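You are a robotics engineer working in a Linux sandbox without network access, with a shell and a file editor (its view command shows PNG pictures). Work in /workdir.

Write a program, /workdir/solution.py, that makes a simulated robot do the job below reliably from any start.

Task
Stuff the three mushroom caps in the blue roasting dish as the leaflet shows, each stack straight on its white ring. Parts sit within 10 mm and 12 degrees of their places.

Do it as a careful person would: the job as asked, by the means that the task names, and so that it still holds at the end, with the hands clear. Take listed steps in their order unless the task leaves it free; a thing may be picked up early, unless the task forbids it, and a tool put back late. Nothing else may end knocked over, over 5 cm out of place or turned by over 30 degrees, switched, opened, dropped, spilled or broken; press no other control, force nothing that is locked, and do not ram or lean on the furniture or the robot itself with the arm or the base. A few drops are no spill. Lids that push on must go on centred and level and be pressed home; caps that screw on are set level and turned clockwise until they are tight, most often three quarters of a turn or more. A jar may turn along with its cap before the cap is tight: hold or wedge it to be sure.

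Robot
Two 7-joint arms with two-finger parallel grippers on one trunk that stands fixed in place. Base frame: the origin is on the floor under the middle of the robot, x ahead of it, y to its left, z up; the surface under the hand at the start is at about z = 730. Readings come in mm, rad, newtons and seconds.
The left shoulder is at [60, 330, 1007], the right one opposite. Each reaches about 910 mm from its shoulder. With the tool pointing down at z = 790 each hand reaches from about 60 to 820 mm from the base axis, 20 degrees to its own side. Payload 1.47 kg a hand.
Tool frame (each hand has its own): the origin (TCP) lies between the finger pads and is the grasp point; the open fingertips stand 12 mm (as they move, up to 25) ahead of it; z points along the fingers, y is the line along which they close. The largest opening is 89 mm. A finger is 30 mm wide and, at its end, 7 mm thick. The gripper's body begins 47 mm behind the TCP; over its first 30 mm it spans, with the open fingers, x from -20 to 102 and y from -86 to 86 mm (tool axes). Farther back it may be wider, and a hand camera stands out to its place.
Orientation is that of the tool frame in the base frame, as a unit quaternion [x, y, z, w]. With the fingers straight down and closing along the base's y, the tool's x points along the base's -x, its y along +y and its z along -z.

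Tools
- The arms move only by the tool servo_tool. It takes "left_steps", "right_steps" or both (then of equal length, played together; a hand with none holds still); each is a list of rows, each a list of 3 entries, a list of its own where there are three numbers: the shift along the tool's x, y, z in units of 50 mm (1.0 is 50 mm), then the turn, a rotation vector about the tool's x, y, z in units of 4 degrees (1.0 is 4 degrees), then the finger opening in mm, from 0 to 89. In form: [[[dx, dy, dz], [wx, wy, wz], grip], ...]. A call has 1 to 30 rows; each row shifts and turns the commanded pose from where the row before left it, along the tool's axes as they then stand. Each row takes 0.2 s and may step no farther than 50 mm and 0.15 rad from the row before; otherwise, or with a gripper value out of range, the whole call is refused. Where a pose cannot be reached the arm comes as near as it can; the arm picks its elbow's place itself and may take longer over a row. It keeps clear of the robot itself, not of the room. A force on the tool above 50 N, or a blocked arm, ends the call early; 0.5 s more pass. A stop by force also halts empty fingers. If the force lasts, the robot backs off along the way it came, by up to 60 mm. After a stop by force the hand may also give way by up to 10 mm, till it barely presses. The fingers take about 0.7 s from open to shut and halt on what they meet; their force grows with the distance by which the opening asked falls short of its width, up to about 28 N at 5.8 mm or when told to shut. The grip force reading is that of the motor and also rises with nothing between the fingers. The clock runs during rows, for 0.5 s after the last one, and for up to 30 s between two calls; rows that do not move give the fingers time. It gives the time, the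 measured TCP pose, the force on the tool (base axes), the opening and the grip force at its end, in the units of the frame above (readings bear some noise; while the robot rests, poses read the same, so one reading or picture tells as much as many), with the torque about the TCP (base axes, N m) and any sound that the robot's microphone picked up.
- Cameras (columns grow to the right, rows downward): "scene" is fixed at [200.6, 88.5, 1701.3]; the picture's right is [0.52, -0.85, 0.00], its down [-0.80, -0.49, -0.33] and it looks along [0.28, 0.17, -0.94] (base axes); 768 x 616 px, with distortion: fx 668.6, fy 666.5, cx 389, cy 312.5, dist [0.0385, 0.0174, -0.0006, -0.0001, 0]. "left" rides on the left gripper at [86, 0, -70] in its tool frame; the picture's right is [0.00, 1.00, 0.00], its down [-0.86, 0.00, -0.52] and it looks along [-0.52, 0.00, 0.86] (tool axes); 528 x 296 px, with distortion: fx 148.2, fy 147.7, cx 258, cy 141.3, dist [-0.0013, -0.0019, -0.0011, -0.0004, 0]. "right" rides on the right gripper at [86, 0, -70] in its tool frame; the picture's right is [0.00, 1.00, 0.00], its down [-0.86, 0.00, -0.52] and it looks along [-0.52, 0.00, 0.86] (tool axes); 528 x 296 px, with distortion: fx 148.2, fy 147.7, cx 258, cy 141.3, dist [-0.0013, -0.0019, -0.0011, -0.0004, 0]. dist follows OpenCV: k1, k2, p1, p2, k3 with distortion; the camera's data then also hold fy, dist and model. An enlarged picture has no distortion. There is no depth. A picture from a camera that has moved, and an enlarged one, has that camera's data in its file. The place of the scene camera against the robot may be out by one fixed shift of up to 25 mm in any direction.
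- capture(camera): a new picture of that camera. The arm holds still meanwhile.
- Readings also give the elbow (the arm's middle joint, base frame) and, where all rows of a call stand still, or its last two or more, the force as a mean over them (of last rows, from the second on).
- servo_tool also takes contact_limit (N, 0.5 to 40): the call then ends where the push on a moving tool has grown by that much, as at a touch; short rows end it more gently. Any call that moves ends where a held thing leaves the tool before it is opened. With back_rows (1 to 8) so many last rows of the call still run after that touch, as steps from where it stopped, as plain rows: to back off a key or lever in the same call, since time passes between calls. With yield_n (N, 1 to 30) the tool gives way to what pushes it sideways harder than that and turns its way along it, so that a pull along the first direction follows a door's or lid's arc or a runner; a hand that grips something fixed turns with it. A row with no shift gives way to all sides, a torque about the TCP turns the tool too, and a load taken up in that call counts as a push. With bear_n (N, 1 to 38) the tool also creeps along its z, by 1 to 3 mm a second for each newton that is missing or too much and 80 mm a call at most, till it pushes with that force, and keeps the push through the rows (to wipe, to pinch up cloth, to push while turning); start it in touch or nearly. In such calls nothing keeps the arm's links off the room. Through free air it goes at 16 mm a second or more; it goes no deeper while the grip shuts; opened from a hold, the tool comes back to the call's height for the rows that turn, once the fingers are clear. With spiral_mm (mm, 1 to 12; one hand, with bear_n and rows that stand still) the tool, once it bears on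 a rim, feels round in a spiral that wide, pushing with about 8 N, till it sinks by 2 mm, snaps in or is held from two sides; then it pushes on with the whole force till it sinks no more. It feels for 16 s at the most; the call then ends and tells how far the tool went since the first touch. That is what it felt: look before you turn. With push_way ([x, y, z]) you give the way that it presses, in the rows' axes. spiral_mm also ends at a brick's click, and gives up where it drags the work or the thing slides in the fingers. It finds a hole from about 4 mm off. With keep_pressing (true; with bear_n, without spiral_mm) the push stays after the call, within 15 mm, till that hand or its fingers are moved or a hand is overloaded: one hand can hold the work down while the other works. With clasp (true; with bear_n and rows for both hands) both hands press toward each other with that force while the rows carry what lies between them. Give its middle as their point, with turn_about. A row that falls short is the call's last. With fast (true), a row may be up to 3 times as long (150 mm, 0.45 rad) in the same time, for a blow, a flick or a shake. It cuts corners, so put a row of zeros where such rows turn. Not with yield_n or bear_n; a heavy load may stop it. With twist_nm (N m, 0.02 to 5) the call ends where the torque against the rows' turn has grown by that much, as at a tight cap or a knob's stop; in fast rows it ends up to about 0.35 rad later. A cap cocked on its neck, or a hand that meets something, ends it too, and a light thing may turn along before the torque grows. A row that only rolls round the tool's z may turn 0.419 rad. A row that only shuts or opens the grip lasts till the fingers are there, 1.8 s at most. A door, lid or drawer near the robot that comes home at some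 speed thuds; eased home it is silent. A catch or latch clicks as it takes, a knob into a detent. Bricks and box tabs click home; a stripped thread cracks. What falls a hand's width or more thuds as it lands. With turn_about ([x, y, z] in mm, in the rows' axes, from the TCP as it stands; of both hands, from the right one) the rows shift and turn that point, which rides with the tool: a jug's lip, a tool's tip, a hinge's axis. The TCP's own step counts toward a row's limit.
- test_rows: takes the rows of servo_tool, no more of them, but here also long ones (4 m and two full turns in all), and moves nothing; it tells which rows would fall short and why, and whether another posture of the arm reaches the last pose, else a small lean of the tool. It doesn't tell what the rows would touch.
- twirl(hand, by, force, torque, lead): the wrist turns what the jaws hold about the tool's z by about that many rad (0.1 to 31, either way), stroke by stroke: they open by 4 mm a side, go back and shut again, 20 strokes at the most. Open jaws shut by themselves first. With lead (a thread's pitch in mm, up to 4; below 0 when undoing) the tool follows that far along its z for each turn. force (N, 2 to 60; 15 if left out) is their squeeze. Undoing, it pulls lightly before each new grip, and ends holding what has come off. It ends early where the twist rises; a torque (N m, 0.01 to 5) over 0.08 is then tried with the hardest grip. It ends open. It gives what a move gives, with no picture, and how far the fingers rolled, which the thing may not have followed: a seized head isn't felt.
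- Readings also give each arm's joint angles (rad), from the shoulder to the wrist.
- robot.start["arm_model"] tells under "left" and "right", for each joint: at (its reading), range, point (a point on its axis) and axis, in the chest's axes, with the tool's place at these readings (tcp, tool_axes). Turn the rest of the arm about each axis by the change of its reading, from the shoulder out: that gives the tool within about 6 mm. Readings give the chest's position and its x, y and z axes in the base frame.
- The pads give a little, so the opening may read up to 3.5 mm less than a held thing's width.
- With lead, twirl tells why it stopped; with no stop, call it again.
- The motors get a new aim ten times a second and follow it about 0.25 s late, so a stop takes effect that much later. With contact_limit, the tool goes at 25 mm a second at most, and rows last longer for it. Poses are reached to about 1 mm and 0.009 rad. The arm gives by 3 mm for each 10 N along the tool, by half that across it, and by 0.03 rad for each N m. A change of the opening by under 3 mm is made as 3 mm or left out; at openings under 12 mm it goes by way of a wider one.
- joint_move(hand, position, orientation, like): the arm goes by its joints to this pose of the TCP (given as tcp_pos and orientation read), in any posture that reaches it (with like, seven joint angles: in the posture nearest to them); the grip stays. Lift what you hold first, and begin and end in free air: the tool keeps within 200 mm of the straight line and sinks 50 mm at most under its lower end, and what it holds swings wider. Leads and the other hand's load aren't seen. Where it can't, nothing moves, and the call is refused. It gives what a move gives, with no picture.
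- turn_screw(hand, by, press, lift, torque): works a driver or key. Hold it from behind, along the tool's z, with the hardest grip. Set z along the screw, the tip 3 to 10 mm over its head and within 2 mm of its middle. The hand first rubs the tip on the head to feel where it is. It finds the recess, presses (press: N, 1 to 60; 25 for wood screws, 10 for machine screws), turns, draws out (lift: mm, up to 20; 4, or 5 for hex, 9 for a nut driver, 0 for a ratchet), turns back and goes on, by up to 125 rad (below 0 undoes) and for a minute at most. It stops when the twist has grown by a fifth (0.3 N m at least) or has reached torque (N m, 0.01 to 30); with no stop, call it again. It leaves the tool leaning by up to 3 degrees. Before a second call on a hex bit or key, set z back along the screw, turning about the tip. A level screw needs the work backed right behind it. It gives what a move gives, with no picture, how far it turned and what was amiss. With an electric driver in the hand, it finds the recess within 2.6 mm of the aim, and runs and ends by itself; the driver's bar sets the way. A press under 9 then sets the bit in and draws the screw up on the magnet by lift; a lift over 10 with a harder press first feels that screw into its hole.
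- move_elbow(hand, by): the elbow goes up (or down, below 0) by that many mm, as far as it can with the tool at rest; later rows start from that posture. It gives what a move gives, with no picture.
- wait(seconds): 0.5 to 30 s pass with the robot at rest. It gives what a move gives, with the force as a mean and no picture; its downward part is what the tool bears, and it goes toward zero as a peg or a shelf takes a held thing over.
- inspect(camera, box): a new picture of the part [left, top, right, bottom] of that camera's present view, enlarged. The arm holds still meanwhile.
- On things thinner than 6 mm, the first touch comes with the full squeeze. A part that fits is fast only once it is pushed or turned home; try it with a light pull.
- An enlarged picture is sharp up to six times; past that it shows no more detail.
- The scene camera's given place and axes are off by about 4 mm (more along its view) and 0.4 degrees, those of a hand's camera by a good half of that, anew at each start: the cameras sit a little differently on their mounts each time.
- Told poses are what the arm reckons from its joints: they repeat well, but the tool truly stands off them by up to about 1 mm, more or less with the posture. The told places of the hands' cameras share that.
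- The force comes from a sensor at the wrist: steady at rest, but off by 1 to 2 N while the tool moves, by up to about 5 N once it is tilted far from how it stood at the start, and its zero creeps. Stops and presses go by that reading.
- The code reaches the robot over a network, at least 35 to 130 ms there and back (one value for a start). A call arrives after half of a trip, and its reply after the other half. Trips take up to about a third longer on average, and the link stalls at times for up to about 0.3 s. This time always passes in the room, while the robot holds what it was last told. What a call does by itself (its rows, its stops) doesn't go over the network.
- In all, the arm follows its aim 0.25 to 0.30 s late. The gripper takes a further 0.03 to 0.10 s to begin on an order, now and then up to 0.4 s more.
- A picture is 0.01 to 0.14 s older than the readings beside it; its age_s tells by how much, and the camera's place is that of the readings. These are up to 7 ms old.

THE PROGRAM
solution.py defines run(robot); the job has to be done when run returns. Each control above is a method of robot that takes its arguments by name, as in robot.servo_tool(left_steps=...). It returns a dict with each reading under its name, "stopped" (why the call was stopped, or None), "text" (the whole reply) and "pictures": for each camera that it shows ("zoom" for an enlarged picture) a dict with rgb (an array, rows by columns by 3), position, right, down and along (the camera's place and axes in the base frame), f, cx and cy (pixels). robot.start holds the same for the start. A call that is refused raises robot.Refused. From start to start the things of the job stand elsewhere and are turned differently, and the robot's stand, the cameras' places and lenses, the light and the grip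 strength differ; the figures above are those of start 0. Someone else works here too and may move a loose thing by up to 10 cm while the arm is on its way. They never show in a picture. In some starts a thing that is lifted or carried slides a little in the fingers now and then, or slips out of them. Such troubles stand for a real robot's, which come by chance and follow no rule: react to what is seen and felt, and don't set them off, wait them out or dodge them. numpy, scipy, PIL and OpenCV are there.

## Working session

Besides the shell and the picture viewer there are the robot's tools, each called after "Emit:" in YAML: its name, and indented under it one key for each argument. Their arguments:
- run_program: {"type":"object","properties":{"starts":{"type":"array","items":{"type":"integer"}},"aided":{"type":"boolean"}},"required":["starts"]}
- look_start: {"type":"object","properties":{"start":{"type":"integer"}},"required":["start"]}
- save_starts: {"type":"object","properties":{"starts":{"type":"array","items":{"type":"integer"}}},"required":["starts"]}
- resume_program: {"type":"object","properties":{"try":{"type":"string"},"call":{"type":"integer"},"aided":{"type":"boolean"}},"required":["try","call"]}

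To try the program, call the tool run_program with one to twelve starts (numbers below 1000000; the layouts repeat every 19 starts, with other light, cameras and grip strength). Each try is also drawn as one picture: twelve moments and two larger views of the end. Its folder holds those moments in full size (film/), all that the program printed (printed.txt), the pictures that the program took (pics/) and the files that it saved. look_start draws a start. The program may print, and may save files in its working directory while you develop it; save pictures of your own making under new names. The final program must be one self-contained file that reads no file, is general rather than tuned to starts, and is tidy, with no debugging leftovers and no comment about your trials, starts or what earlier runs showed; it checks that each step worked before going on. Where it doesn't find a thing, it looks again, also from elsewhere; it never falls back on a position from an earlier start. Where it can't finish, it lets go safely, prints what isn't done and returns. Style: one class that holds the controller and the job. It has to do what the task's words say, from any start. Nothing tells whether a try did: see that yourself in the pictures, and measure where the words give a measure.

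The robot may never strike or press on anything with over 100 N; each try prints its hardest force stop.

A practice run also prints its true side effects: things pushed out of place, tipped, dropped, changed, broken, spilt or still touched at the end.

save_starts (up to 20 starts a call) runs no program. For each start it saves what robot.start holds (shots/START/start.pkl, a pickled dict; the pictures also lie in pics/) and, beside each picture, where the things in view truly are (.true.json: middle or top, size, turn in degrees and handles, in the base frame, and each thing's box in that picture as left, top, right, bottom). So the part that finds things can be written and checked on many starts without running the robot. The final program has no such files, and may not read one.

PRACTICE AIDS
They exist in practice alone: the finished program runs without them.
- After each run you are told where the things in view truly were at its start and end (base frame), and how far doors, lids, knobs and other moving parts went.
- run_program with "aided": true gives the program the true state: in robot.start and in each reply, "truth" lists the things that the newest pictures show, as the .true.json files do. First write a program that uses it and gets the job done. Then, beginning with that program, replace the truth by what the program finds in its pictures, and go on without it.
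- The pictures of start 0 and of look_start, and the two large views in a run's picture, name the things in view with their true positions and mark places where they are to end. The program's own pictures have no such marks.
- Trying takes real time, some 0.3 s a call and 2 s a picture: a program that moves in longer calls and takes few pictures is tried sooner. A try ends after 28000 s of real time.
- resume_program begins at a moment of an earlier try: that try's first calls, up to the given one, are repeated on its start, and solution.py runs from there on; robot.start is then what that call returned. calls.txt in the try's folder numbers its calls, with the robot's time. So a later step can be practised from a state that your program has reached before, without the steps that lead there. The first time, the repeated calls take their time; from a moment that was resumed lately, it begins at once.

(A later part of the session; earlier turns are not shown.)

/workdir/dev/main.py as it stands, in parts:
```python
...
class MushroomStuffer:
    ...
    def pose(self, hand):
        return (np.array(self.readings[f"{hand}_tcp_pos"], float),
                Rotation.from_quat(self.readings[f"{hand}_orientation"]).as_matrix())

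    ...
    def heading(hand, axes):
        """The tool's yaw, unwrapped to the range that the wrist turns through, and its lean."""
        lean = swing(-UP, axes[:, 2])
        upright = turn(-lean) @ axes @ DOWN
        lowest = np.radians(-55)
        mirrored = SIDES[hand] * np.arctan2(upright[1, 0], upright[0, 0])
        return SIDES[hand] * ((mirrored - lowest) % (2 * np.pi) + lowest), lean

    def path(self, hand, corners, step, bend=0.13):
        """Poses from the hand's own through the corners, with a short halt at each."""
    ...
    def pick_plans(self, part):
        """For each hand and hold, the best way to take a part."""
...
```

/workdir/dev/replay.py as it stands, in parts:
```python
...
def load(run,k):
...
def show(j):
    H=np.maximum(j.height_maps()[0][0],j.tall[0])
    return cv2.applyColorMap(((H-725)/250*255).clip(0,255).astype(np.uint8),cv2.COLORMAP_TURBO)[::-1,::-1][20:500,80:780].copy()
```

```bash
cd /workdir; sed 's/  */ /g' runs/024_start204/log.txt | grep -E "FAULT|seat|survey|slide|mend|stack_one|put_back" | cut -c1-190 | sed -n 1,140p
```

```text
 0 0.0 FAULTS {'cap': np.int64(3), 'patty': np.int64(2), 'tomato': np.int64(2), 'cheese': np.int64(1)} ('patty', np.int64(3))
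 0 0.0 > survey 
 33 35.9 > read_seat (array([685.3, -43.9, 752. ]), [], False)
 46 54.1 fit read_seat cap 3 q 0.73 [692.1 -42.2 728.3] tilt 3 from guess [ 6.8 1.7 -22.2] err [149.1 -93.2 -16.7] tt 0 
 46 54.1 fit read_seat ring 3 q 0.69 [691.2 -42. 736.8] tilt 0 from guess [ 5.9 1.9 -0.2] err [-1. 1. -0.2] tt 0 
 46 54.1 < read_seat True cpu 0.9 
 46 54.1 > read_seat (array([689., 61., 752.]), [], False)
 59 71.5 fit read_seat cap 3 q 0.60 [696. 61.4 732.7] tilt 6 from guess [ 7. 0.4 -17.8] err [153. 10.4 -12.3] tt 0 
 59 71.5 fit read_seat ring 3 q 0.68 [694.5 62.4 736.3] tilt 0 from guess [ 5.5 1.4 -0.7] err [ 0.5 0.4 -0.7] tt 0 
 59 71.5 < read_seat True cpu 0.7 
 59 71.5 > read_seat (array([692.7, 165.9, 752. ]), [], False)
 68 78.1 fit read_seat cap 3 q 0.73 [696.7 167.2 728.5] tilt 4 from guess [ 4.1 1.3 -22. ] err [153.7 116.2 -16.5] tt 0 
 68 78.1 fit read_seat ring 3 q 0.67 [696.6 168.3 736.1] tilt 0 from guess [ 4. 2.3 -0.9] err [ 0.8 1.3 -0.9] tt 0 
 68 78.1 < read_seat True cpu 0.8 
 68 78.1 < survey True cpu 8.2 [('tomato', [415.0, 67.0, 748.0], 0.97), ('tomato', [415.0, -17.0, 748.0], 0.97), ('tomato', [385.0, 255.0, 748.0], 0.84), ('cheese', [417.0, -223.0, 747.0], 0
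 68 78.1 > stack_one cap [503. 269. 741.7] -> [696.6 168.3 736.1]
 93 106.4 fit seat_shift ring 1 q 0.52 [696.6 167.7 737. ] tilt 0 from guess [-0. -0.6 0. ] err [0.8 0.7 0. ] tt 0 
 102 117.4 > read_seat (array([696.6, 168.3, 736.1]), [], True)
 112 122.3 fit read_seat cap 3 q 0.72 [699.4 168.4 749.9] tilt 1 from guess [ 2.7 0.2 -0.6] err [ 0.4 0.4 -1.1] tt 0 
 112 122.3 < read_seat True cpu 0.4 
 112 122.3 < stack_one True cpu 2.3 
 112 122.3 > stack_one cap [539. 49. 741.7] -> [694.5 62.4 736.3]
 137 145.9 fit seat_shift ring 1 q 0.53 [694.6 62. 737. ] tilt 0 from guess [ 0.1 -0.4 0. ] err [0.6 0. 0. ] tt 0 
 146 156.8 > read_seat (array([694.5, 62.4, 736.3]), [], True)
 156 163.2 fit read_seat cap 3 q 0.71 [692. 61.9 750.1] tilt 0 from guess [-2.5 -0.5 -0.4] err [ 1. -0.1 0.1] tt 0 
 156 163.2 < read_seat True cpu 0.5 
 156 163.2 < stack_one True cpu 2.6 
 156 163.2 > stack_one cap [515. -99. 741.7] -> [691.2 -42. 736.8]
 182 192.6 FAULT off [ -0.6 -10.8 0. ]
 185 197.7 fit seat_shift ring 1 q 0.61 [692.3 -43.1 737. ] tilt 0 from guess [ 1. -1.1 0. ] err [ 0.1 -0.1 0. ] tt 0 
 194 208.7 > read_seat (array([691.2, -42. , 736.8]), [], True)
 204 215.9 fit read_seat cap 3 q 0.77 [687.8 -49.6 751.6] tilt 3 from guess [-3.5 -7.6 1.1] err [-0.2 1.4 -0.4] tt 3 
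 204 215.9 < read_seat True cpu 0.4 
 204 215.9 < stack_one True cpu 2.8 
 204 215.9 > mend ('cap', array([687.8, -49.6, 751.6]), array([691.2, -42. , 736.8]))
 204 215.9 > stack_one cap [687.8 -49.6 751.6] -> [691.2 -42. 736.8]
 213 220.1 < stack_one True cpu 1.8 
 213 220.1 > read_seat (array([691.2, -42. , 736.8]), [], True)
 222 225.3 fit read_seat cap 3 q 0.76 [687.8 -49.5 751.7] tilt 2 from guess [-3.4 -7.4 1.2] err [-0.2 1.5 -0.3] tt 3 
 222 225.3 < read_seat True cpu 0.4 
 222 225.3 < mend True cpu 2.2 
 222 225.3 > mend ('cap', array([687.8, -49.5, 751.7]), array([691.2, -42. , 736.8]))
 222 225.3 > stack_one cap [687.8 -49.5 751.7] -> [691.2 -42. 736.8]
 247 248.1 fit seat_shift ring 1 q 0.66 [691.2 -42.4 737. ] tilt 0 from guess [ 0. -0.4 0. ] err [-0.9 0.6 0. ] tt 0 
 260 263.4 > read_seat (array([691.2, -42. , 736.8]), [], True)
 270 268.3 fit read_seat cap 3 q 0.78 [685.8 -45.7 751.4] tilt 2 from guess [-5.4 -3.6 0.9] err [-1.2 1.3 0.4] tt 2 
 270 268.3 < read_seat True cpu 0.3 
 270 268.3 < stack_one True cpu 2.7 
 270 268.3 > read_seat (array([691.2, -42. , 736.8]), ['cap'], True)
 279 272.8 fit read_seat cap 3 q 0.74 [686. -45.8 751.8] tilt 1 from guess [-5.2 -3.8 1.3] err [-1. 1.2 0.8] tt 2 
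 279 272.8 < read_seat True cpu 0.3 
 279 272.8 < mend True cpu 2.9 
 279 272.8 > stack_one patty [ 605. -209. 745.7] -> [691.2 -42. 736.8]
 304 298.2 fit seat_shift cap 1 q 0.72 [686.1 -46.3 750.5] tilt 0 from guess [ 0.1 -0.5 0. ] err [-0.9 0.7 -0.5] tt 2 
 313 308.0 > read_seat (array([691.2, -42. , 736.8]), ['cap'], True)
 323 313.7 fit read_seat patty 3 q 0.60 [683.8 -46.1 759.5] tilt 4 from guess [-2.2 -0.3 1. ] err [-2.2 0.9 -0.5] tt 3 
 323 313.7 < read_seat True cpu 0.5 
 323 313.7 < stack_one True cpu 3.0 
 323 313.7 > mend ('patty', array([683.8, -46.1, 759.5]), array([691.2, -42. , 736.8]))
 323 313.7 > slide (array([683.8, -46.1, 759.5]), array([691.2, -42. , 736.8]), array([686. , -45.8, 751.8]))
 330 325.3 < slide True cpu 0.1 
 330 325.3 > read_seat (array([691.2, -42. , 736.8]), ['cap'], True)
 340 331.3 fit read_seat patty 3 q 0.60 [686.9 -44.2 759.3] tilt 8 from guess [0.9 1.6 0.8] err [-2.1 0.8 0.3] tt 1 
 340 331.3 < read_seat True cpu 0.4 
 340 331.3 < mend True cpu 0.5 
 340 331.3 > stack_one patty [ 501. -253. 745.7] -> [694.5 62.4 736.3]
 362 353.8 FAULT off [13. 1.1 0. ]
 365 359.0 fit seat_shift cap 1 q 0.76 [691. 62.9 750.5] tilt 0 from guess [-1. 1. 0.] err [0. 0.9 0.5] tt 0 
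 374 369.5 > read_seat (array([694.5, 62.4, 736.3]), ['cap'], True)
 387 384.5 fit read_seat patty 3 q 0.63 [703.4 63.2 759.3] tilt 9 from guess [11.4 1.3 0.8] err [-0.6 1.2 1.3] tt 0 
 387 384.5 fit read_seat patty 3 q 0.62 [703.4 63.3 759.2] tilt 9 from guess [ 0.1 0.1 -0.1] err [-0.6 1.3 1.2] tt 0 
 387 384.5 < read_seat True cpu 0.8 
 387 384.5 < stack_one True cpu 2.9 
 387 384.5 > mend ('patty', array([703.4, 63.2, 759.3]), array([694.5, 62.4, 736.3]))
 387 384.5 > slide (array([703.4, 63.2, 759.3]), array([694.5, 62.4, 736.3]), array([692. , 61.9, 750.1]))
 394 397.9 < slide True cpu 0.1 
 394 397.9 > read_seat (array([694.5, 62.4, 736.3]), ['cap'], True)
 404 403.4 fit read_seat patty 3 q 0.62 [694.2 62.3 758.4] tilt 11 from guess [ 2.2 0.4 -0.1] err [-0.8 1.3 0.4] tt 0 
 404 403.4 < read_seat True cpu 0.5 
 404 403.4 < mend True cpu 0.5 
 404 403.4 > stack_one patty [ 777. -183. 745.7] -> [696.6 168.3 736.1]
 434 439.5 < stack_one True cpu 2.2 
 434 439.5 > stack_one patty [ 789.4 -182. 739.7] -> [696.6 168.3 736.1]
 457 463.9 FAULT dish [13. 15.2 0. ]
 462 470.6 fit seat_shift cap 1 q 0.38 [701.6 180.5 750.5] tilt 0 from guess [-10.8 -3.2 0. ] err [ 2.6 12.5 -0.5] tt 0 
 462 470.6 fit seat_shift patty 1 q 0.35 [703. 81.8 758.5] tilt 0 from guess [-4.2 4.3 0. ] err [ 8. 20.8 0.5] tt 0 
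 462 470.6 fit seat_shift patty 1 q 0.43 [701.4 -26. 758.5] tilt 0 from guess [1.4 3. 0. ] err [12.4 19. -0.5] tt 1 
 471 480.2 > read_seat (array([709.7, 183.5, 736.1]), ['cap'], True)
 484 494.8 fit read_seat patty 3 q 0.72 [714. 182.9 767.8] tilt 27 from guess [ 1.6 -0.7 9.3] err [ 0. 0.9 -0.2] tt 26 
 484 494.8 < read_seat True cpu 0.5 
 484 494.8 < stack_one True cpu 2.9 
 484 494.8 > mend ('patty', array([714. , 182.9, 767.8]), array([709.7, 183.5, 736.1]))
 484 494.8 > slide (array([714. , 182.9, 767.8]), array([709.7, 183.5, 736.1]), array([712.4, 183.6, 749.9]))
 491 506.6 < slide True cpu 0.1 
 491 506.6 > read_seat (array([709.7, 183.5, 736.1]), ['cap'], True)
 501 514.9 fit read_seat patty 3 q 0.66 [706.1 177.1 758.3] tilt 5 from guess [-6.3 -6.6 -0.2] err [1.1 1.1 0.3] tt 0 
 501 514.9 fit read_seat patty 3 q 0.67 [706.1 177.2 758.3] tilt 5 from guess [ 0. 0.1 -0. ] err [1.1 1.2 0.3] tt 0 
 501 514.9 < read_seat True cpu 0.6 
 501 514.9 < mend True cpu 0.6 
 501 514.9 > mend ('patty', array([706.1, 177.2, 758.3]), array([709.7, 183.5, 736.1]))
 501 514.9 > slide (array([706.1, 177.2, 758.3]), array([709.7, 183.5, 736.1]), array([712.4, 183.6, 749.9]))
 508 528.3 < slide True cpu 0.1 
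 508 528.3 > read_seat (array([709.7, 183.5, 736.1]), ['cap'], True)
 518 536.8 fit read_seat patty 3 q 0.66 [706.3 178. 758.1] tilt 0 from guess [-6.1 -5.7 -0.4] err [0.3 1. 0.1] tt 0 
 518 536.8 < read_seat True cpu 0.4 
 518 536.8 < mend True cpu 0.4 
 518 536.8 > mend ('patty', array([706.3, 178. , 758.1]), array([709.7, 183.5, 736.1]))
 518 536.8 > slide (array([706.3, 178. , 758.1]), array([709.7, 183.5, 736.1]), array([712.4, 183.6, 749.9]))
 525 549.7 < slide True cpu 0.1 
 525 549.7 > read_seat (array([709.7, 183.5, 736.1]), ['cap'], True)
 535 558.8 fit read_seat patty 3 q 0.66 [706.4 178.1 758.1] tilt 4 from guess [-6. -5.5 -0.4] err [0.4 1.1 0.1] tt 0 
 535 558.8 < read_seat True cpu 0.5 
 535 558.8 < mend True cpu 0.5 
 535 558.8 > mend ('patty', array([706.4, 178.1, 758.1]), array([709.7, 183.5, 736.1]))
 535 558.8 > slide (array([706.4, 178.1, 758.1]), array([709.7, 183.5, 736.1]), array([712.4, 183.6, 749.9]))
 542 572.6 < slide True cpu 0.1 
 542 572.6 > read_seat (array([709.7, 183.5, 736.1]), ['cap'], True)
 552 582.3 fit read_seat patty 3 q 0.64 [706.2 178.1 758.6] tilt 7 from guess [-6.2 -5.5 0.1] err [1.2 1.1 0.6] tt 0 
 552 582.3 < read_seat True cpu 0.4 
 552 582.3 < mend True cpu 0.5 
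 552 582.3 > stack_one tomato [415. 67. 747.6] -> [707.5 77.6 736.3]
 577 607.0 fit seat_shift patty 1 q 0.45 [697.8 63.1 758.5] tilt 0 from guess [ -9.4 -14.4 0. ] err [2.8 2.1 0.5] tt 0 
 577 607.0 fit seat_shift patty 1 q 0.46 [691.1 -44.7 758.5] tilt 0 from guess [ -8.8 -15.8 0. ] err [ 2.1 0.3 -0.5] tt 1 
 577 607.0 fit seat_shift patty 1 q 0.50 [707.4 181.6 758.5] tilt 0 from guess [1.2 3.5 0. ] err [2.4 4.6 0.5] tt 0 
 586 617.1 > read_seat (array([707.5, 77.6, 736.3]), ['cap', 'patty'], True)
 596 622.6 fit read_seat tomato 3 q 0.91 [706.5 78.5 774. ] tilt 3 from guess [-0.9 1. -0. ] err [ 0.5 0.5 -0. ] tt 0 
 596 622.6 < read_seat True cpu 0.4 
 596 622.6 < stack_one True cpu 3.5 
 596 622.6 > stack_one tomato [385. 255. 747.6] -> [709.7 183.5 736.1]
 618 646.3 FAULT off [-11.8 1.4 0. ]
 621 649.4 fit seat_shift patty 1 q 0.59 [706.4 178.1 758.5] tilt 0 from guess [ 0.2 -0. 0. ] err [1.4 1.1 0.5] tt 0 
 630 658.6 > read_seat (array([709.7, 183.5, 736.1]), ['cap', 'patty'], True)
 640 665.5 fit read_seat tomato 3 q 0.88 [694.9 181.8 773.3] tilt 2 from guess [-13. 1. -0.7] err [-0.1 0.8 -0.7] tt 0 
 640 665.5 fit read_seat tomato 3 q 0.89 [694.9 181.7 773.3] tilt 2 from guess [-0. -0.1 -0. ] err [-0.1 0.7 -0.7] tt 0 
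 640 665.5 < read_seat True cpu 0.6 
 640 665.5 < stack_one True cpu 3.3 
 640 665.5 > mend ('tomato', array([694.9, 181.7, 773.3]), array([709.7, 183.5, 736.1]))
 640 665.5 > stack_one tomato [694.9 181.7 773.3] -> [709.7 183.5 736.1]
 667 695.0 fit seat_shift patty 1 q 0.56 [707.3 178.8 758.5] tilt 0 from guess [1.1 0.7 0. ] err [2.3 0.8 0.5] tt 0 
 676 704.6 > read_seat (array([709.7, 183.5, 736.1]), ['cap', 'patty'], True)
```

```bash
cd /workdir; sed 's/  */ /g' runs/024_start203/log.txt | awk '$1>=440 && $1<=663' | cut -c1-170 | grep -v "read_seat" | tail -60
```

```text
 454 521.1 > stack_one patty [ 605. -190. 745.7] -> [625.1 -54.6 735.9]
 463 527.6 fit locate patty 3 q 0.56 [ 606.7 -185.7 747. ] tilt 0 from guess [1.7 4.3 1.4] err [-0.3 0.3 0. ] tt 0 
 463 527.6 > pick 
 467 531.8 fit pick patty 1 q 0.55 [ 606.4 -186.2 746.9] tilt 0 from guess [-0.3 -0.4 -0. ] err [-0.6 -0.2 -0.1] tt 0 
 474 542.5 jaws 55 55.6 force 1.73
 476 544.8 fit check_hold patty 1 q 0.72 [ 605.4 -186.2 788.1] tilt 5 from guess [-0.8 -0.2 -1.3] err [-1.6 -1.2 -1.9] tt 0 
 476 544.8 < pick ('right', 'cost 0.8', array([-0., 0., 18.]), array([ 0., 0., -1.]), 'yaw -140') cpu 0.4 
 476 544.8 > deliver 
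 481 550.1 fit seat_shift cap 1 q 0.68 [626.5 -53.8 750.5] tilt 0 from guess [ 0.4 -0.7 0. ] err [ 1.5 -0.8 0.5] tt 0 
 482 550.1 fit check_hold patty 1 q 0.77 [513.7 -39.3 784.1] tilt 9 from guess [-3. 2. -2.9] err [-2.3 2.7 -4.9] tt 0 
 490 560.6 < deliver True cpu 0.2 
 500 568.1 < stack_one True cpu 2.5 
 500 568.1 > stack_one patty [ 465. -196. 745.7] -> [634. 50.5 752. ]
 509 574.7 fit locate patty 3 q 0.57 [ 467. -192.8 747.4] tilt 0 from guess [2. 3.2 1.8] err [-0. 0.2 0.4] tt 0 
 509 574.7 > pick 
 513 579.0 fit pick patty 1 q 0.54 [ 466.6 -192.8 747.4] tilt 0 from guess [-0.4 -0. 0. ] err [-0.4 0.2 0.4] tt 0 
 520 589.9 jaws 55 55.9 force 1.52
 522 592.0 fit check_hold patty 1 q 0.75 [ 464.9 -193. 786. ] tilt 2 from guess [-1.6 0.5 -3.3] err [-1.1 -0. -2. ] tt 0 
 522 592.0 < pick ('right', 'cost 2.7', array([-0., 0., 18.]), array([ 0., 0., -1.]), 'yaw -180') cpu 0.4 
 522 592.0 > deliver 
 525 596.3 fit seat_shift cap 1 q 0.83 [636.3 51.4 750.5] tilt 0 from guess [-0.3 0.6 0. ] err [0.3 0.4 0.5] tt 0 
 526 596.3 fit check_hold patty 1 q 0.68 [524.7 62.7 781.9] tilt 7 from guess [-4. 0.6 -3.7] err [-2.3 0.7 -4.1] tt 0 
 534 607.9 < deliver True cpu 0.3 
 547 625.0 < stack_one True cpu 2.8 
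 547 625.0 > stack_one patty [ 771. -214. 745.7] -> [642.9 155.6 751.8]
 560 644.4 fit locate patty 3 q 0.69 [ 785.9 -218.5 739.3] tilt 1 from guess [14.9 -4.5 -6.4] err [-0.1 -0.5 0.3] tt 0 
 560 644.4 fit locate patty 3 q 0.69 [ 785.9 -218.5 739.3] tilt 1 from guess [ 0. -0. -0.] err [-0.1 -0.5 0.3] tt 0 
 560 644.4 > pick 
 564 651.2 fit pick patty 1 q 0.74 [ 785.5 -218.6 739.2] tilt 0 from guess [-0.5 -0.1 -0. ] err [-0.5 -0.6 0.2] tt 0 
 571 661.1 jaws 54 54.4 force 0.42
 577 668.0 jaws 53 53.2 force 0.05
 583 674.7 jaws 52 52.4 force 0.53
 585 676.8 fit check_hold patty 1 q 0.30 [ 791.2 -212.5 774.9] tilt 3 from guess [ 5.6 6.1 -5.9] err [ 6.2 5.5 35.9] tt 0 
 589 681.6 jaws 52 52.0 force 0.05
 589 681.6 < pick None cpu 0.4 
 589 681.6 < stack_one True cpu 2.4 
 589 681.6 > stack_one patty [ 785.9 -218.5 739.2] -> [642.9 155.6 751.8]
 599 692.8 fit locate patty 3 q 0.62 [ 784.9 -217.5 738.1] tilt 3 from guess [-1. 0.9 -1.1] err [-0.1 0.5 -0.9] tt 0 
 599 692.8 > pick 
 603 699.6 fit pick patty 1 q 0.64 [ 784.5 -217.5 738. ] tilt 0 from guess [-0.6 0.3 0. ] err [-0.5 0.5 -1. ] tt 0 
 610 709.6 jaws 54 54.1 force 0.03
 616 716.4 jaws 53 53.2 force 0.57
 622 723.2 jaws 52 52.4 force 0.35
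 623 724.1 STOP right stopped in row 1 (right hand): the held thing left the tool; the commanded pose is now the measured one [ 779. -224.6 765.1]
 625 726.2 fit check_hold patty 1 q 0.23 [ 780.2 -222.7 781.9] tilt 1 from guess [-3.8 -4.3 2.2] err [-3.8 -5.7 42.9] tt 0 
 629 731.3 jaws 52 52.4 force 0.03
 629 731.3 < pick None cpu 0.4 
 629 731.3 < stack_one True cpu 2.0 
 629 731.3 > stack_one patty [ 785.1 -217.8 738. ] -> [642.9 155.6 751.8]
 639 742.9 fit locate patty 3 q 0.58 [ 783.8 -216.4 738.2] tilt 6 from guess [-1.3 1.4 0.2] err [-0.2 0.6 -0.8] tt 0 
 639 742.9 > pick 
 643 749.1 fit pick patty 1 q 0.58 [ 783.6 -216.5 737.7] tilt 0 from guess [-0.8 0.7 -0. ] err [-0.4 0.5 -1.3] tt 0 
 650 759.0 jaws 53 53.2 force 0.40
 656 765.9 jaws 52 52.0 force 0.75
 657 766.6 STOP right stopped in row 1 (right hand): the held thing left the tool; the commanded pose is now the measured one [ 776.8 -223.1 764.3]
 659 768.7 fit check_hold patty 1 q 0.22 [ 779.8 -220.6 779.8] tilt 3 from guess [-3.7 -3.2 0.1] err [-4.2 -4.6 39.8] tt 0 
 663 773.5 jaws 52 51.7 force 0.05
 663 773.5 < pick None cpu 0.4 
 663 773.5 < stack_one False cpu 1.9 
 663 773.5 > survey 
```

```bash
cd /workdir; sed 's/  */ /g' runs/024_start205/log.txt | awk '$1>=740' | cut -c1-170 | head -90
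```

```text
 744 808.0 jaws 37 39.2 force 7.35
 746 810.3 fit check_hold cheese 1 q 0.74 [ 305.4 -236. 782.9] tilt 25 from guess [ 0.3 -0.1 -1. ] err [ 1.4 0. -2.1] tt 21 
 746 810.3 < pick ('left', 'cost 6.6', array([-0. , 0. , 19.5]), array([ 0., 0., -1.]), 'yaw 0') cpu 0.5 
 746 810.3 FAULT off [-8.8 10.4 0. ]
 746 810.3 > deliver 
 749 816.6 fit seat_shift tomato 1 q 0.81 [620.7 74.2 774. ] tilt 0 from guess [-3.1 -0. 0. ] err [-3.3 -0.8 0. ] tt 0 
 750 816.6 fit check_hold cheese 1 q 0.89 [514.4 73.3 808.3] tilt 4 from guess [-0.3 0. 0.8] err [-0.6 -0.7 -0.7] tt 2 
 758 826.9 < deliver True cpu 0.3 
 758 826.9 > read_seat (array([622.8, 75.6, 736.5]), ['cap', 'patty', 'tomato'], True)
 768 832.4 fit read_seat cheese 3 q 0.93 [613.5 84.3 788.2] tilt 2 from guess [-9.8 9.4 0.2] err [-0.5 -0.7 0.2] tt 0 
 768 832.4 fit read_seat cheese 3 q 0.93 [613.4 84.3 788.1] tilt 2 from guess [-0.1 -0. -0.1] err [-0.6 -0.7 0.1] tt 0 
 768 832.4 < read_seat True cpu 0.7 
 768 832.4 < stack_one True cpu 3.4 
 768 832.4 > mend ('cheese', array([613.4, 84.3, 788.1]), array([622.8, 75.6, 736.5]))
 768 832.4 > stack_one cheese [613.4 84.3 788.1] -> [622.8 75.6 736.5]
 777 837.9 fit locate cheese 3 q 0.94 [613.4 84.5 788.1] tilt 3 from guess [ 0.1 0.3 -0. ] err [-0.6 -0.5 0.1] tt 0 
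 777 837.9 > pick 
 781 844.8 fit pick cheese 1 q 0.91 [613.1 84.5 788.2] tilt 0 from guess [-0.3 -0.1 0. ] err [-0.9 -0.5 0.2] tt 0 
 788 854.4 jaws 37 38.9 force 4.95
 790 856.5 fit check_hold cheese 1 q 0.88 [612.4 84.9 829.3] tilt 2 from guess [-1.1 0.1 -1. ] err [-0.6 -1.1 -0.7] tt 1 
 790 856.5 < pick ('left', 'cost 4.6', array([-7., 0., 22.]), array([ 0.3, 0. , -0.9]), 'yaw 140') cpu 0.5 
 790 856.5 FAULT dish [ 9.3 -38.3 0. ]
 790 856.5 > deliver 
 795 861.0 fit seat_shift tomato 1 q 0.25 [643.8 40.7 774. ] tilt 0 from guess [10.7 4.7 0. ] err [ 20.8 -34.3 0. ] tt 0 
 795 861.0 fit seat_shift cheese 1 q 0.34 [644. -80.4 788. ] tilt 0 from guess [ 11.6 -13. 0. ] err [ 22. -51.4 0. ] tt 0 
 795 861.0 fit seat_shift cheese 1 q 0.42 [632.1 145.5 788. ] tilt 0 from guess [2. 0.1 0. ] err [ 10.1 -39.5 0. ] tt 0 
 796 861.0 fit check_hold cheese 1 q 0.94 [522.6 36.2 807.9] tilt 4 from guess [-0.5 -0.2 -1. ] err [ 0.6 -0.8 -0.1] tt 1 
 796 861.0 > put_back 
 803 872.3 < put_back None cpu 0.0 
 803 872.3 < deliver False cpu 0.5 
 803 872.3 < stack_one False cpu 3.0 
 803 872.3 > read_seat (array([632.1, 37.4, 736.5]), ['cap', 'patty', 'tomato'], False)
 813 877.9 fit read_seat cheese 3 q 0.45 [637.1 29.8 808. ] tilt 19 from guess [ 4.4 -6.9 20. ] err [ 24.1 -55.2 20. ] tt 0 
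 813 877.9 fit read_seat cheese 3 q 0.47 [637.5 30.8 810.1] tilt 30 from guess [0.4 1. 2.1] err [ 24.5 -54.2 22.1] tt 0 
 813 877.9 fit read_seat tomato 3 q 0.42 [644.8 57.2 770.7] tilt 11 from guess [13.6 20.1 -3.3] err [ 21.8 -17.8 -3.3] tt 0 
 813 877.9 fit read_seat tomato 3 q 0.43 [642.3 55.7 771. ] tilt 26 from guess [-2.5 -1.5 0.3] err [ 19.3 -19.3 -3. ] tt 0 
 813 877.9 fit read_seat patty 3 q 0.43 [638. 57.2 762.1] tilt 12 from guess [ 5.8 21. 3.6] err [ 15. -17.8 4.1] tt 0 
 813 877.9 fit read_seat patty 3 q 0.45 [638.2 57.2 762.2] tilt 24 from guess [0.2 0. 0. ] err [ 15.2 -17.8 4.2] tt 0 
 813 877.9 < read_seat True cpu 1.9 
 813 877.9 < mend False cpu 4.8 
 813 877.9 > survey 
 842 912.5 > read_seat (array([618., -31., 752.]), ['cap', 'patty', 'tomato', 'cheese'], False)
 855 931.6 fit read_seat cheese 3 q 0.98 [622.5 -28.4 787.8] tilt 1 from guess [ 3.4 2.6 -0.2] err [ 0.5 0.6 -0.2] tt 0 
 855 931.6 < read_seat True cpu 0.5 
 855 931.6 > read_seat (array([618., 74., 752.]), ['cap', 'patty'], False)
 868 948.2 fit read_seat tomato 3 q 0.56 [622.6 73.1 775. ] tilt 20 from guess [ 5.6 -0.6 1. ] err [-0.4 -1.9 1. ] tt 0 
 868 948.2 fit read_seat tomato 3 q 0.56 [622.6 73.3 775.1] tilt 20 from guess [-0. 0.2 0.1] err [-0.4 -1.7 1.1] tt 0 
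 868 948.2 fit read_seat patty 3 q 0.53 [621.6 73.5 769.4] tilt 35 from guess [ 3.5 0.6 10.9] err [-1.4 -1.5 11.4] tt 0 
 868 948.2 < read_seat True cpu 1.2 
 868 948.2 > read_seat (array([618., 179., 752.]), ['cap', 'patty', 'tomato', 'cheese'], False)
 877 955.4 fit read_seat cheese 3 q 0.93 [621.1 183.1 788.7] tilt 1 from guess [3.1 3.4 0.7] err [-0.9 -1.9 0.7] tt 0 
 877 955.4 < read_seat True cpu 0.5 
 877 955.4 < survey True cpu 9.0 [('cheese', [704.0, -150.0, 747.0], 0.21)]
 877 955.4 > survey 
 906 989.1 < survey True cpu 6.6 [('cheese', [710.0, -142.0, 747.0], 0.24)]
 906 989.1 > survey 
 935 1027.0 < survey True cpu 5.8 [('cheese', [330.0, -300.0, 747.0], 0.08)]
 935 1027.0 > survey 
 964 1065.4 < survey True cpu 4.8 [('cheese', [704.0, -150.0, 747.0], 0.21)]
 964 1065.4 > survey 
 993 1101.2 < survey True cpu 5.7 [('cheese', [710.0, -142.0, 747.0], 0.24)]
 993 1101.2 > survey 
1022 1137.7 < survey True cpu 5.8 [('cheese', [708.0, -142.0, 747.0], 0.25)]
1022 1137.7 > survey 
1051 1176.9 < survey True cpu 5.1 [('cheese', [704.0, -150.0, 747.0], 0.21)]
1051 1176.9 > survey 
1080 1215.2 < survey True cpu 5.3 [('cheese', [710.0, -142.0, 747.0], 0.25)]
1080 1215.2 > survey 
1109 1252.2 < survey True cpu 6.5 [('cheese', [330.0, -300.0, 747.0], 0.08)]
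1109 1252.2 > survey 
1138 1289.2 < survey True cpu 6.1 [('cheese', [704.0, -150.0, 747.0], 0.21)]
1138 1289.2 > survey 
1167 1330.3 < survey True cpu 7.1 [('cheese', [710.0, -142.0, 747.0], 0.24)]
1171 1343.0 END {'left': array([-0.8, 3.9, -1.6]), 'right': array([-0.9, 1.2, -0.5])}
```

```bash
cd /workdir; ls runs/024_start203/pics | awk 'NR%12==0' | tr '\n' ' '; ls runs/024_start203/film; cat dev/replay.py | head -60; cat dev/patties.py; cat dev/grips.py
```

```text
015_right.png 034_left.png 064_zoom.png 085_zoom.png 112_zoom.png 142_zoom.png 179_zoom.png 206_zoom.png 234_zoom.png 258_zoom.png 294_right.png 311_left.png 337_zoom.png 360_zoom.png 396_zoom.png 428_right.png 444_left.png 467_zoom.png 499_zoom.png 527_right.png 553_zoom.png 589_zoom.png 613_zoom.png 676_zoom.png 720_scene.png 736_left.png 755_zoom.png 773_zoom.png 789_right.png 805_left.png 850_right.png 00_0s.png
01_31s.png
02_81s.png
03_116s.png
04_163s.png
05_251s.png
06_345s.png
07_514s.png
08_602s.png
09_704s.png
10_855s.png
11_949s.png
import sys,json,glob,os,re,pickle;sys.path.insert(0,'/workdir/dev')
import numpy as np,cv2, main as m
from types import SimpleNamespace as R
from scipy.spatial.transform import Rotation
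np.set_printoptions(precision=1,suppress=True,linewidth=200)
def pic(f):
    d=json.load(open(f[:-4]+'.json')); d['rgb']=cv2.imread(f)[:,:,::-1].copy(); return d
def job(run):
    st=pickle.load(open('/workdir/shots/0/start.pkl','rb'))
    j=m.MushroomStuffer(R(start=st))
    j.readings['left_tcp_pos']=[250,570,1020]; j.readings['right_tcp_pos']=[250,-570,1020]
    return j
def surveys(run):
    F=sorted(glob.glob(f'/workdir/runs/{run}/pics/*.png'),key=lambda f:int(os.path.basename(f).split('_')[0]))
    out=[]
    for i,f in enumerate(F):
        if f.endswith('scene.png') and not os.path.basename(f).startswith('000'):
            out.append(F[i:i+11])
    return out
def load(run,k):
    j=job(run); S=surveys(run)[k]; views=[]; clouds=[]
    for hand in ('right','left'):
        P=[]
        for f in S[1:]:
            if f.endswith(hand+'.png'):
                p=pic(f); A=np.array([p[x] for x in('right','down','along')]); mt=j.mounts[hand]
                u,_,v=np.linalg.svd(A.T@mt.axes); axes=u@v
                pos=np.array(p['position'])-axes@np.array([86,0,-70.])
                P.append((p,(pos,axes),88.8))
        E=[j.mount_error(j.hand_view(hand,*p)) for p in P]; j.mount_errors[hand]=np.median(E,0)
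        seen=[j.hand_view(hand,*p) for p in P]; views+=seen
        clouds+=[j.stereo(*pair) for pair in zip(seen[::2],seen[1::2])]
    r=j.find_dish([j.make_view(pic(S[0]))],(200,-600),(1050,800),5.0)
    j.dish=j.find_dish(views,r.centre[:2]-400,r.centre[:2]+400,3.0)
    for seat,i in zip(j.seats,(-1,0,1)): j.shift_seat(seat,j.dish.centre+i*105*j.dish.along)
    j.map_tall_things(clouds); F=j.spot_parts(views); j.sort_parts(F)
    return j,views,clouds,F
def show(j):
    H=np.maximum(j.height_maps()[0][0],j.tall[0])
    return cv2.applyColorMap(((H-725)/250*255).clip(0,255).astype(np.uint8),cv2.COLORMAP_TURBO)[::-1,::-1][20:500,80:780].copy()
import sys,glob,re
for pat in sys.argv[1:]:
  for f in sorted(glob.glob(f'/workdir/runs/{pat}/log.txt')):
    cur=None; out=[]
    for l in open(f):
        t=re.sub(r'\s+',' ',l)
        if '> stack_one patty' in t: cur=''
        elif '> stack_one' in t: cur=None
        if cur is None: continue
        g=re.search(r'jaws (\d+) ([\d.]+) force ([\d.]+)',t)
        if g: cur+=f' {g[1]}:{float(g[3]):.1f}'
        if 'left the tool' in t: cur+=' L'
        g=re.search(r"< pick \(.*array\(\[ ?([-\d.]+) ?,.*?\]\), 'yaw",t)
        if g and abs(float(g[1]))>0: cur+=' p'+g[1]
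        if '< pick None' in t: cur+=' MISS'
        if '< deliver False' in t: cur+=' LOST'
        if '< stack_one' in t: out.append(cur); cur=None
    print(f.split('/')[3],'|'.join(out))
import sys,glob,re
for f in sorted(glob.glob(f'/workdir/runs/{sys.argv[1]}/log.txt')):
    L=open(f).read().split('\n'); M={int(l.split()[0]):l for l in open(f.replace('log.txt','moves.txt')) if l[0].isdigit()}
    kind=None; start=None
    for l in L:
        if '> stack_one' in l: kind=l.split()[4]
        if '> pick' in l: start=int(l.split()[0]); hold=''
        if '< pick' in l: hold=re.sub(r'\s+|array','',l.split('< pick')[1].split('cpu')[0])[-32:]
        if kind==sys.argv[2] and ('< pick None' in l or '< deliver' in l):
            n=int(l.split()[0]); s=''; last=None
            for k in range(start,n+1):
                if k in M and ('servo' in M[k] or 'wait' in M[k]):
                    a,w,g=re.search(r' w (\S+) (\S+) (\S+)',M[k]).groups()
                    if int(a)>=int(sys.argv[3]): continue
                    if a!=last: s+=f' |{a}:'; last=a
                    s+=' '+('' if 'wait' in M[k] else 'm')+g+('' if abs(float(w)-int(a))<.7 else f'({w})')
            print(f.split('/')[3][2:],n,'OK ' if 'True' in l else 'BAD',s[:170])
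```

View /workdir/runs/024_start203/film.png

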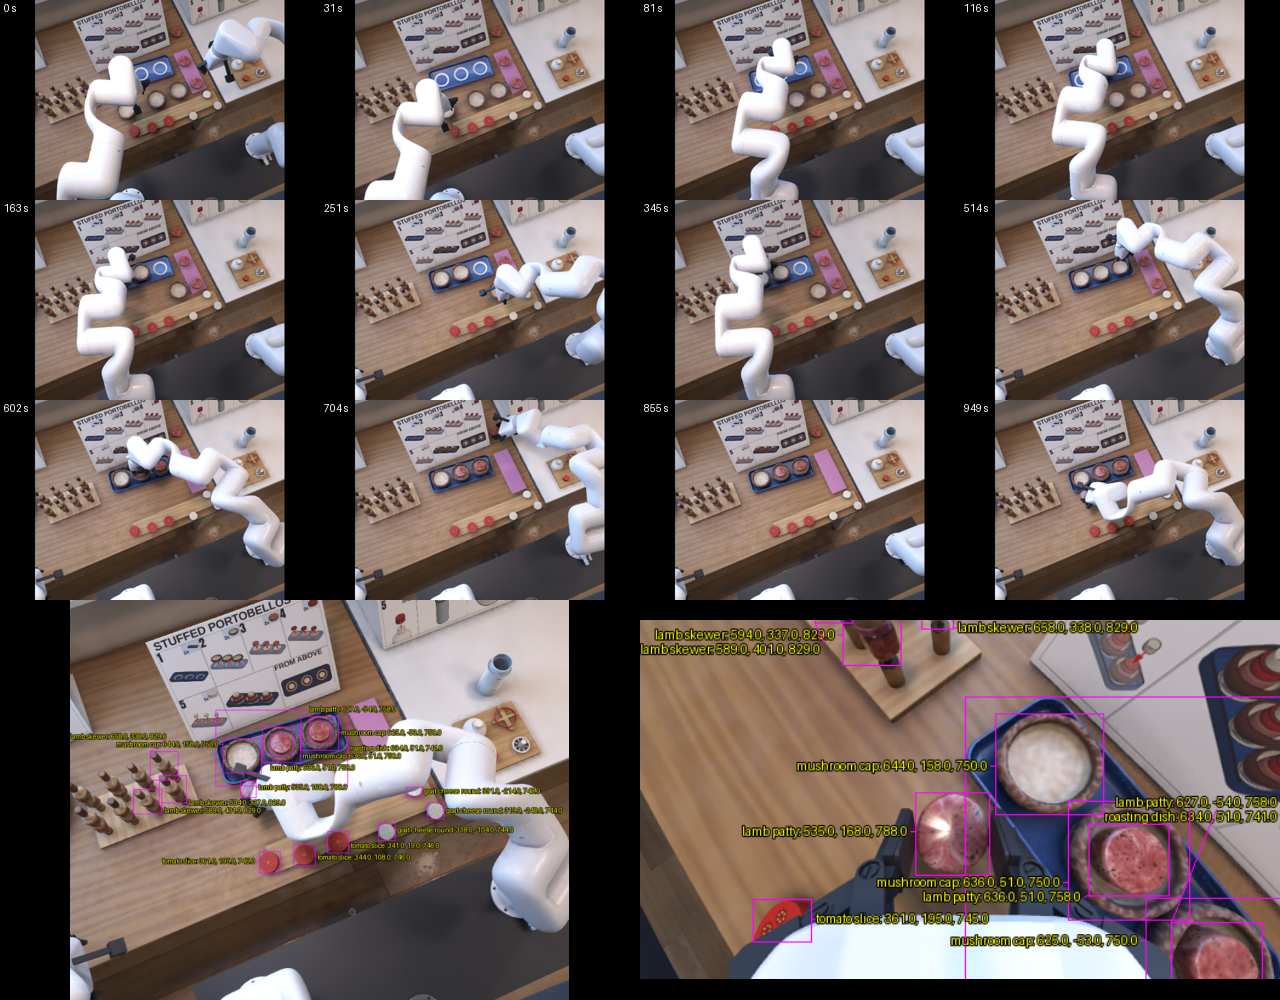

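```bash
cd /workdir; cat > /tmp/v.py <<'E'
import sys; sys.path.insert(0,'/workdir/dev')
from replay import *
j,views,clouds,F=load('024_start203',1)
im=show(j)
part=R(kind='patty',centre=np.array([786,-218,739.5]),normal=m.UP,shunned=[],misses=0)
j.loose=[p for p in j.loose if p.kind!='patty']+[part]
for p in sorted(j.pick_plans(part),key=lambda p:p.cost)[:8]:
    print(p.hand,round(p.cost,1),np.degrees(np.arcsin(p.hold.normal[0])).round(),np.degrees(j.heading(p.hand,p.pose[1])[0]).round())
im=show(j)
P=sorted(glob.glob('/workdir/runs/024_start203/pics/*.png'),key=lambda f:int(os.path.basename(f).split('_')[0]))
sc=[f for f in P if f.endswith('scene.png')]
a=cv2.imread(sc[-1])[0:400,150:750]
out=np.zeros((480,1300,3),np.uint8); out[:,:700]=im; out[:400,700:]=a
cv2.imwrite('/tmp/o.png',out)
E
python3 /tmp/v.py; grep -v '^test' runs/024_start203/moves.txt | awk '($1>=561 && $1<=586) || ($1>=767&&$1<=796)' | cut -c1-120
```

```text
right 15.6 40.0 -110.0
right 15.7 -20.0 -290.0
right 44.2 30.0 -120.0
right 114.2 0.0 -280.0
right 114.9 -10.0 -260.0
left 117.4 0.0 80.0
left 118.7 -10.0 70.0
left 120.2 -20.0 70.0
562 650.1 servo_tool right 10 [ 779.4 -225.7  802.4] yaw -130 lean 40 F [0.2, -0.4, 0.5] w 89 88.7 0.1 elb [314.9, -349.
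563 651.2 servo_tool right 1 [ 779.4 -225.8  802.3] yaw -130 lean 40 F [0.1, 0.0, 0.3] w 70 70.0 0.0 elb [315.1, -350.0,
564 651.2 inspect right 0 [ 779.4 -225.8  802.3] yaw -130 lean 40 F [0.1, 0.0, 0.3] w 70 70.0 0.0 elb [315.1, -350.0, 11
565 652.5 servo_tool right 2 [ 779.1 -226.1  783.4] yaw -130 lean 40 F [-0.1, -0.1, 0.6] w 70 70.0 0.0 elb [320.0, -349.
566 655.4 servo_tool right 11 [ 779.5 -225.8  762.3] yaw -130 lean 40 F [0.2, -0.2, 0.3] w 70 70.0 0.1 elb [326.9, -354.
567 656.5 servo_tool right 1 [ 779.4 -225.8  762.2] yaw -130 lean 40 F [0.1, 0.0, 0.6] w 54 54.4 1.3 elb [326.9, -354.0,
568 657.7 wait right 0 [ 779.4 -225.7  762.2] yaw -130 lean 40 F [0.0, -0.3, 0.4] w 54 54.4 0.5 elb [326.9, -354.0, 1137
569 658.8 wait right 0 [ 779.4 -225.7  762.2] yaw -130 lean 40 F [0.2, -0.2, 0.7] w 54 54.4 0.3 elb [326.9, -354.0, 1137
570 660.0 wait right 0 [ 779.4 -225.7  762.2] yaw -130 lean 40 F [0.1, -0.2, 0.6] w 54 54.4 0.6 elb [326.9, -354.0, 1137
571 661.1 wait right 0 [ 779.4 -225.7  762.2] yaw -130 lean 40 F [0.4, 0.0, 0.3] w 54 54.4 0.3 elb [326.9, -354.0, 1137.
572 662.2 servo_tool right 1 [ 779.4 -225.7  762.2] yaw -130 lean 40 F [0.1, 0.1, 0.5] w 70 70.0 0.0 elb [326.9, -354.0,
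573 663.4 servo_tool right 1 [ 779.4 -225.8  762.4] yaw -130 lean 40 F [-0.2, -0.1, 0.8] w 53 52.4 19.3 elb [326.9, -354
574 664.5 wait right 0 [ 779.3 -225.8  762.4] yaw -130 lean 40 F [0.1, 0.1, 0.4] w 53 53.2 0.0 elb [326.1, -354.0, 1137.
575 665.7 wait right 0 [ 779.3 -225.8  762.4] yaw -130 lean 40 F [0.1, 0.1, 0.3] w 53 53.2 0.0 elb [326.1, -354.0, 1137.
576 666.8 wait right 0 [ 779.3 -225.8  762.4] yaw -130 lean 40 F [0.1, -0.1, 0.3] w 53 53.2 0.1 elb [326.1, -354.0, 1137
577 668.0 wait right 0 [ 779.3 -225.8  762.4] yaw -130 lean 40 F [0.1, 0.0, 0.3] w 53 53.2 0.1 elb [326.1, -354.0, 1137.
578 669.0 servo_tool right 1 [ 779.3 -225.8  762.4] yaw -130 lean 40 F [0.1, 0.0, 0.5] w 70 70.0 0.1 elb [326.1, -354.0,
579 670.1 servo_tool right 1 [ 779.3 -225.8  762.4] yaw -130 lean 40 F [0.1, -0.2, 0.5] w 52 52.4 0.4 elb [326.1, -354.1
580 671.3 wait right 0 [ 779.3 -225.8  762.4] yaw -130 lean 40 F [0.3, 0.1, 0.7] w 52 52.4 1.1 elb [326.1, -354.1, 1138.
581 672.4 wait right 0 [ 779.3 -225.8  762.4] yaw -130 lean 40 F [-0.1, 0.2, 0.5] w 52 52.4 0.9 elb [326.1, -354.1, 1138
582 673.6 wait right 0 [ 779.3 -225.8  762.4] yaw -130 lean 40 F [0.1, 0.0, 0.8] w 52 52.4 0.0 elb [326.1, -354.1, 1138.
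583 674.7 wait right 0 [ 779.3 -225.8  762.4] yaw -130 lean 40 F [0.1, 0.3, 0.6] w 52 52.4 0.1 elb [326.1, -354.1, 1138.
584 676.8 servo_tool right 7 [ 779.3 -226.1  803.3] yaw -130 lean 40 F [0.1, -0.1, 0.3] w 52 52.0 0.1 elb [314.0, -351.1
585 676.8 inspect right 0 [ 779.3 -226.1  803.3] yaw -130 lean 40 F [0.1, -0.1, 0.3] w 52 52.0 0.1 elb [314.0, -351.1, 1
586 678.2 wait right 0 [ 779.3 -226.   803.1] yaw -130 lean 40 F [0.0, 0.1, 0.4] w 52 52.0 0.0 elb [314.1, -351.0, 1160.
767 909.9 servo_tool right 18 [ 780.8 -225.3  801.1] yaw -120 lean 40 F [0.0, 0.0, 0.1] w 89 88.7 0.1 elb [323.1, -337.1
768 911.8 servo_tool right 1 [ 779.9 -225.1  801. ] yaw -120 lean 40 F [-0.1, 0.1, 0.5] w 70 69.5 0.1 elb [322.0, -336.9
769 911.8 inspect right 0 [ 779.9 -225.1  801. ] yaw -120 lean 40 F [-0.1, 0.1, 0.5] w 70 69.5 0.1 elb [322.0, -336.9, 1
770 913.2 servo_tool right 2 [ 779.5 -224.6  781.3] yaw -120 lean 40 F [0.1, -0.1, 0.5] w 70 69.5 0.0 elb [327.0, -338.0
771 916.1 servo_tool right 11 [ 780.1 -224.   760.7] yaw -120 lean 40 F [0.1, 0.0, 0.5] w 70 69.5 0.0 elb [332.9, -339.1
772 917.2 servo_tool right 1 [ 779.8 -224.   760.3] yaw -120 lean 40 F [0.3, 0.1, 0.4] w 54 53.6 0.0 elb [332.9, -340.0,
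773 918.3 wait right 0 [ 779.9 -224.   760.4] yaw -120 lean 40 F [0.2, 0.0, 0.4] w 54 53.6 0.0 elb [332.9, -340.0, 1126.
774 919.5 wait right 0 [ 779.9 -224.   760.4] yaw -120 lean 40 F [0.0, -0.2, 0.3] w 54 53.6 0.2 elb [332.9, -340.0, 1126
775 920.6 wait right 0 [ 779.9 -224.   760.4] yaw -120 lean 40 F [0.1, -0.1, 0.5] w 54 53.6 0.0 elb [332.9, -340.0, 1126
776 921.8 wait right 0 [ 779.9 -224.   760.4] yaw -120 lean 40 F [0.1, 0.1, 0.3] w 54 53.6 0.0 elb [332.9, -340.0, 1126.
777 922.9 servo_tool right 1 [ 779.9 -224.   760.4] yaw -120 lean 40 F [0.1, 0.0, 0.4] w 70 69.5 0.1 elb [332.9, -340.0,
778 924.0 servo_tool right 1 [ 779.9 -224.   760.4] yaw -120 lean 40 F [0.3, 0.1, 0.4] w 53 52.9 0.0 elb [332.9, -340.0,
779 925.1 wait right 0 [ 779.9 -224.   760.4] yaw -120 lean 40 F [0.1, 0.3, 0.5] w 53 52.9 0.1 elb [332.9, -340.0, 1126.
780 926.3 wait right 0 [ 779.9 -224.   760.4] yaw -120 lean 40 F [0.1, 0.1, 0.5] w 53 52.9 0.1 elb [332.9, -340.0, 1126.
781 927.4 wait right 0 [ 779.9 -224.   760.4] yaw -120 lean 40 F [0.4, 0.0, 0.6] w 53 52.9 0.0 elb [332.9, -340.0, 1126.
782 928.6 wait right 0 [ 779.9 -224.   760.4] yaw -120 lean 40 F [0.2, 0.2, 0.4] w 53 52.9 0.1 elb [332.9, -340.0, 1126.
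783 929.7 servo_tool right 1 [ 779.9 -224.   760.4] yaw -120 lean 40 F [0.0, 0.0, 0.5] w 70 69.5 0.0 elb [332.9, -340.0,
784 930.8 servo_tool right 1 [ 779.9 -224.   760.4] yaw -120 lean 40 F [0.0, 0.0, 0.4] w 52 52.0 0.1 elb [332.9, -340.0,
785 932.0 wait right 0 [ 779.9 -224.   760.4] yaw -120 lean 40 F [0.0, 0.1, 0.5] w 52 52.0 0.6 elb [332.9, -340.0, 1126.
786 933.1 wait right 0 [ 779.9 -224.   760.4] yaw -120 lean 40 F [0.2, -0.1, 0.3] w 52 52.0 0.1 elb [332.9, -340.0, 1126
787 934.2 wait right 0 [ 779.9 -224.   760.4] yaw -120 lean 40 F [0.0, 0.0, 0.4] w 52 52.0 1.1 elb [332.9, -340.0, 1126.
788 935.4 wait right 0 [ 779.9 -224.   760.4] yaw -120 lean 40 F [-0.1, 0.0, 0.6] w 52 52.0 0.3 elb [332.9, -340.0, 1126
789 937.5 servo_tool right 7 [ 778.9 -224.1  801.9] yaw -120 lean 40 F [0.1, -0.3, -0.2] w 52 52.0 0.5 elb [322.1, -338.
790 937.5 inspect right 0 [ 778.9 -224.1  801.9] yaw -120 lean 40 F [0.1, -0.3, -0.2] w 52 52.0 0.5 elb [322.1, -338.1, 
792 944.3 servo_tool right 28 [ 493.3 -193.9  802. ] yaw -120 lean 40 F [0.1, -0.2, 0.0] w 52 52.0 0.4 elb [159.0, -318.
794 948.6 servo_tool right 17 [529.5 161.  808.7] yaw -130 lean 40 F [0.5, 0.0, 0.4] w 52 52.0 0.3 elb [262.0, -182.1, 1
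795 948.6 capture right 0 [529.5 161.  808.7] yaw -130 lean 40 F [0.5, 0.0, 0.4] w 52 52.0 0.3 elb [262.0, -182.1, 1168.
796 948.6 inspect right 0 [529.5 161.  808.7] yaw -130 lean 40 F [0.5, 0.0, 0.4] w 52 52.0 0.3 elb [262.0, -182.1, 1168.
```

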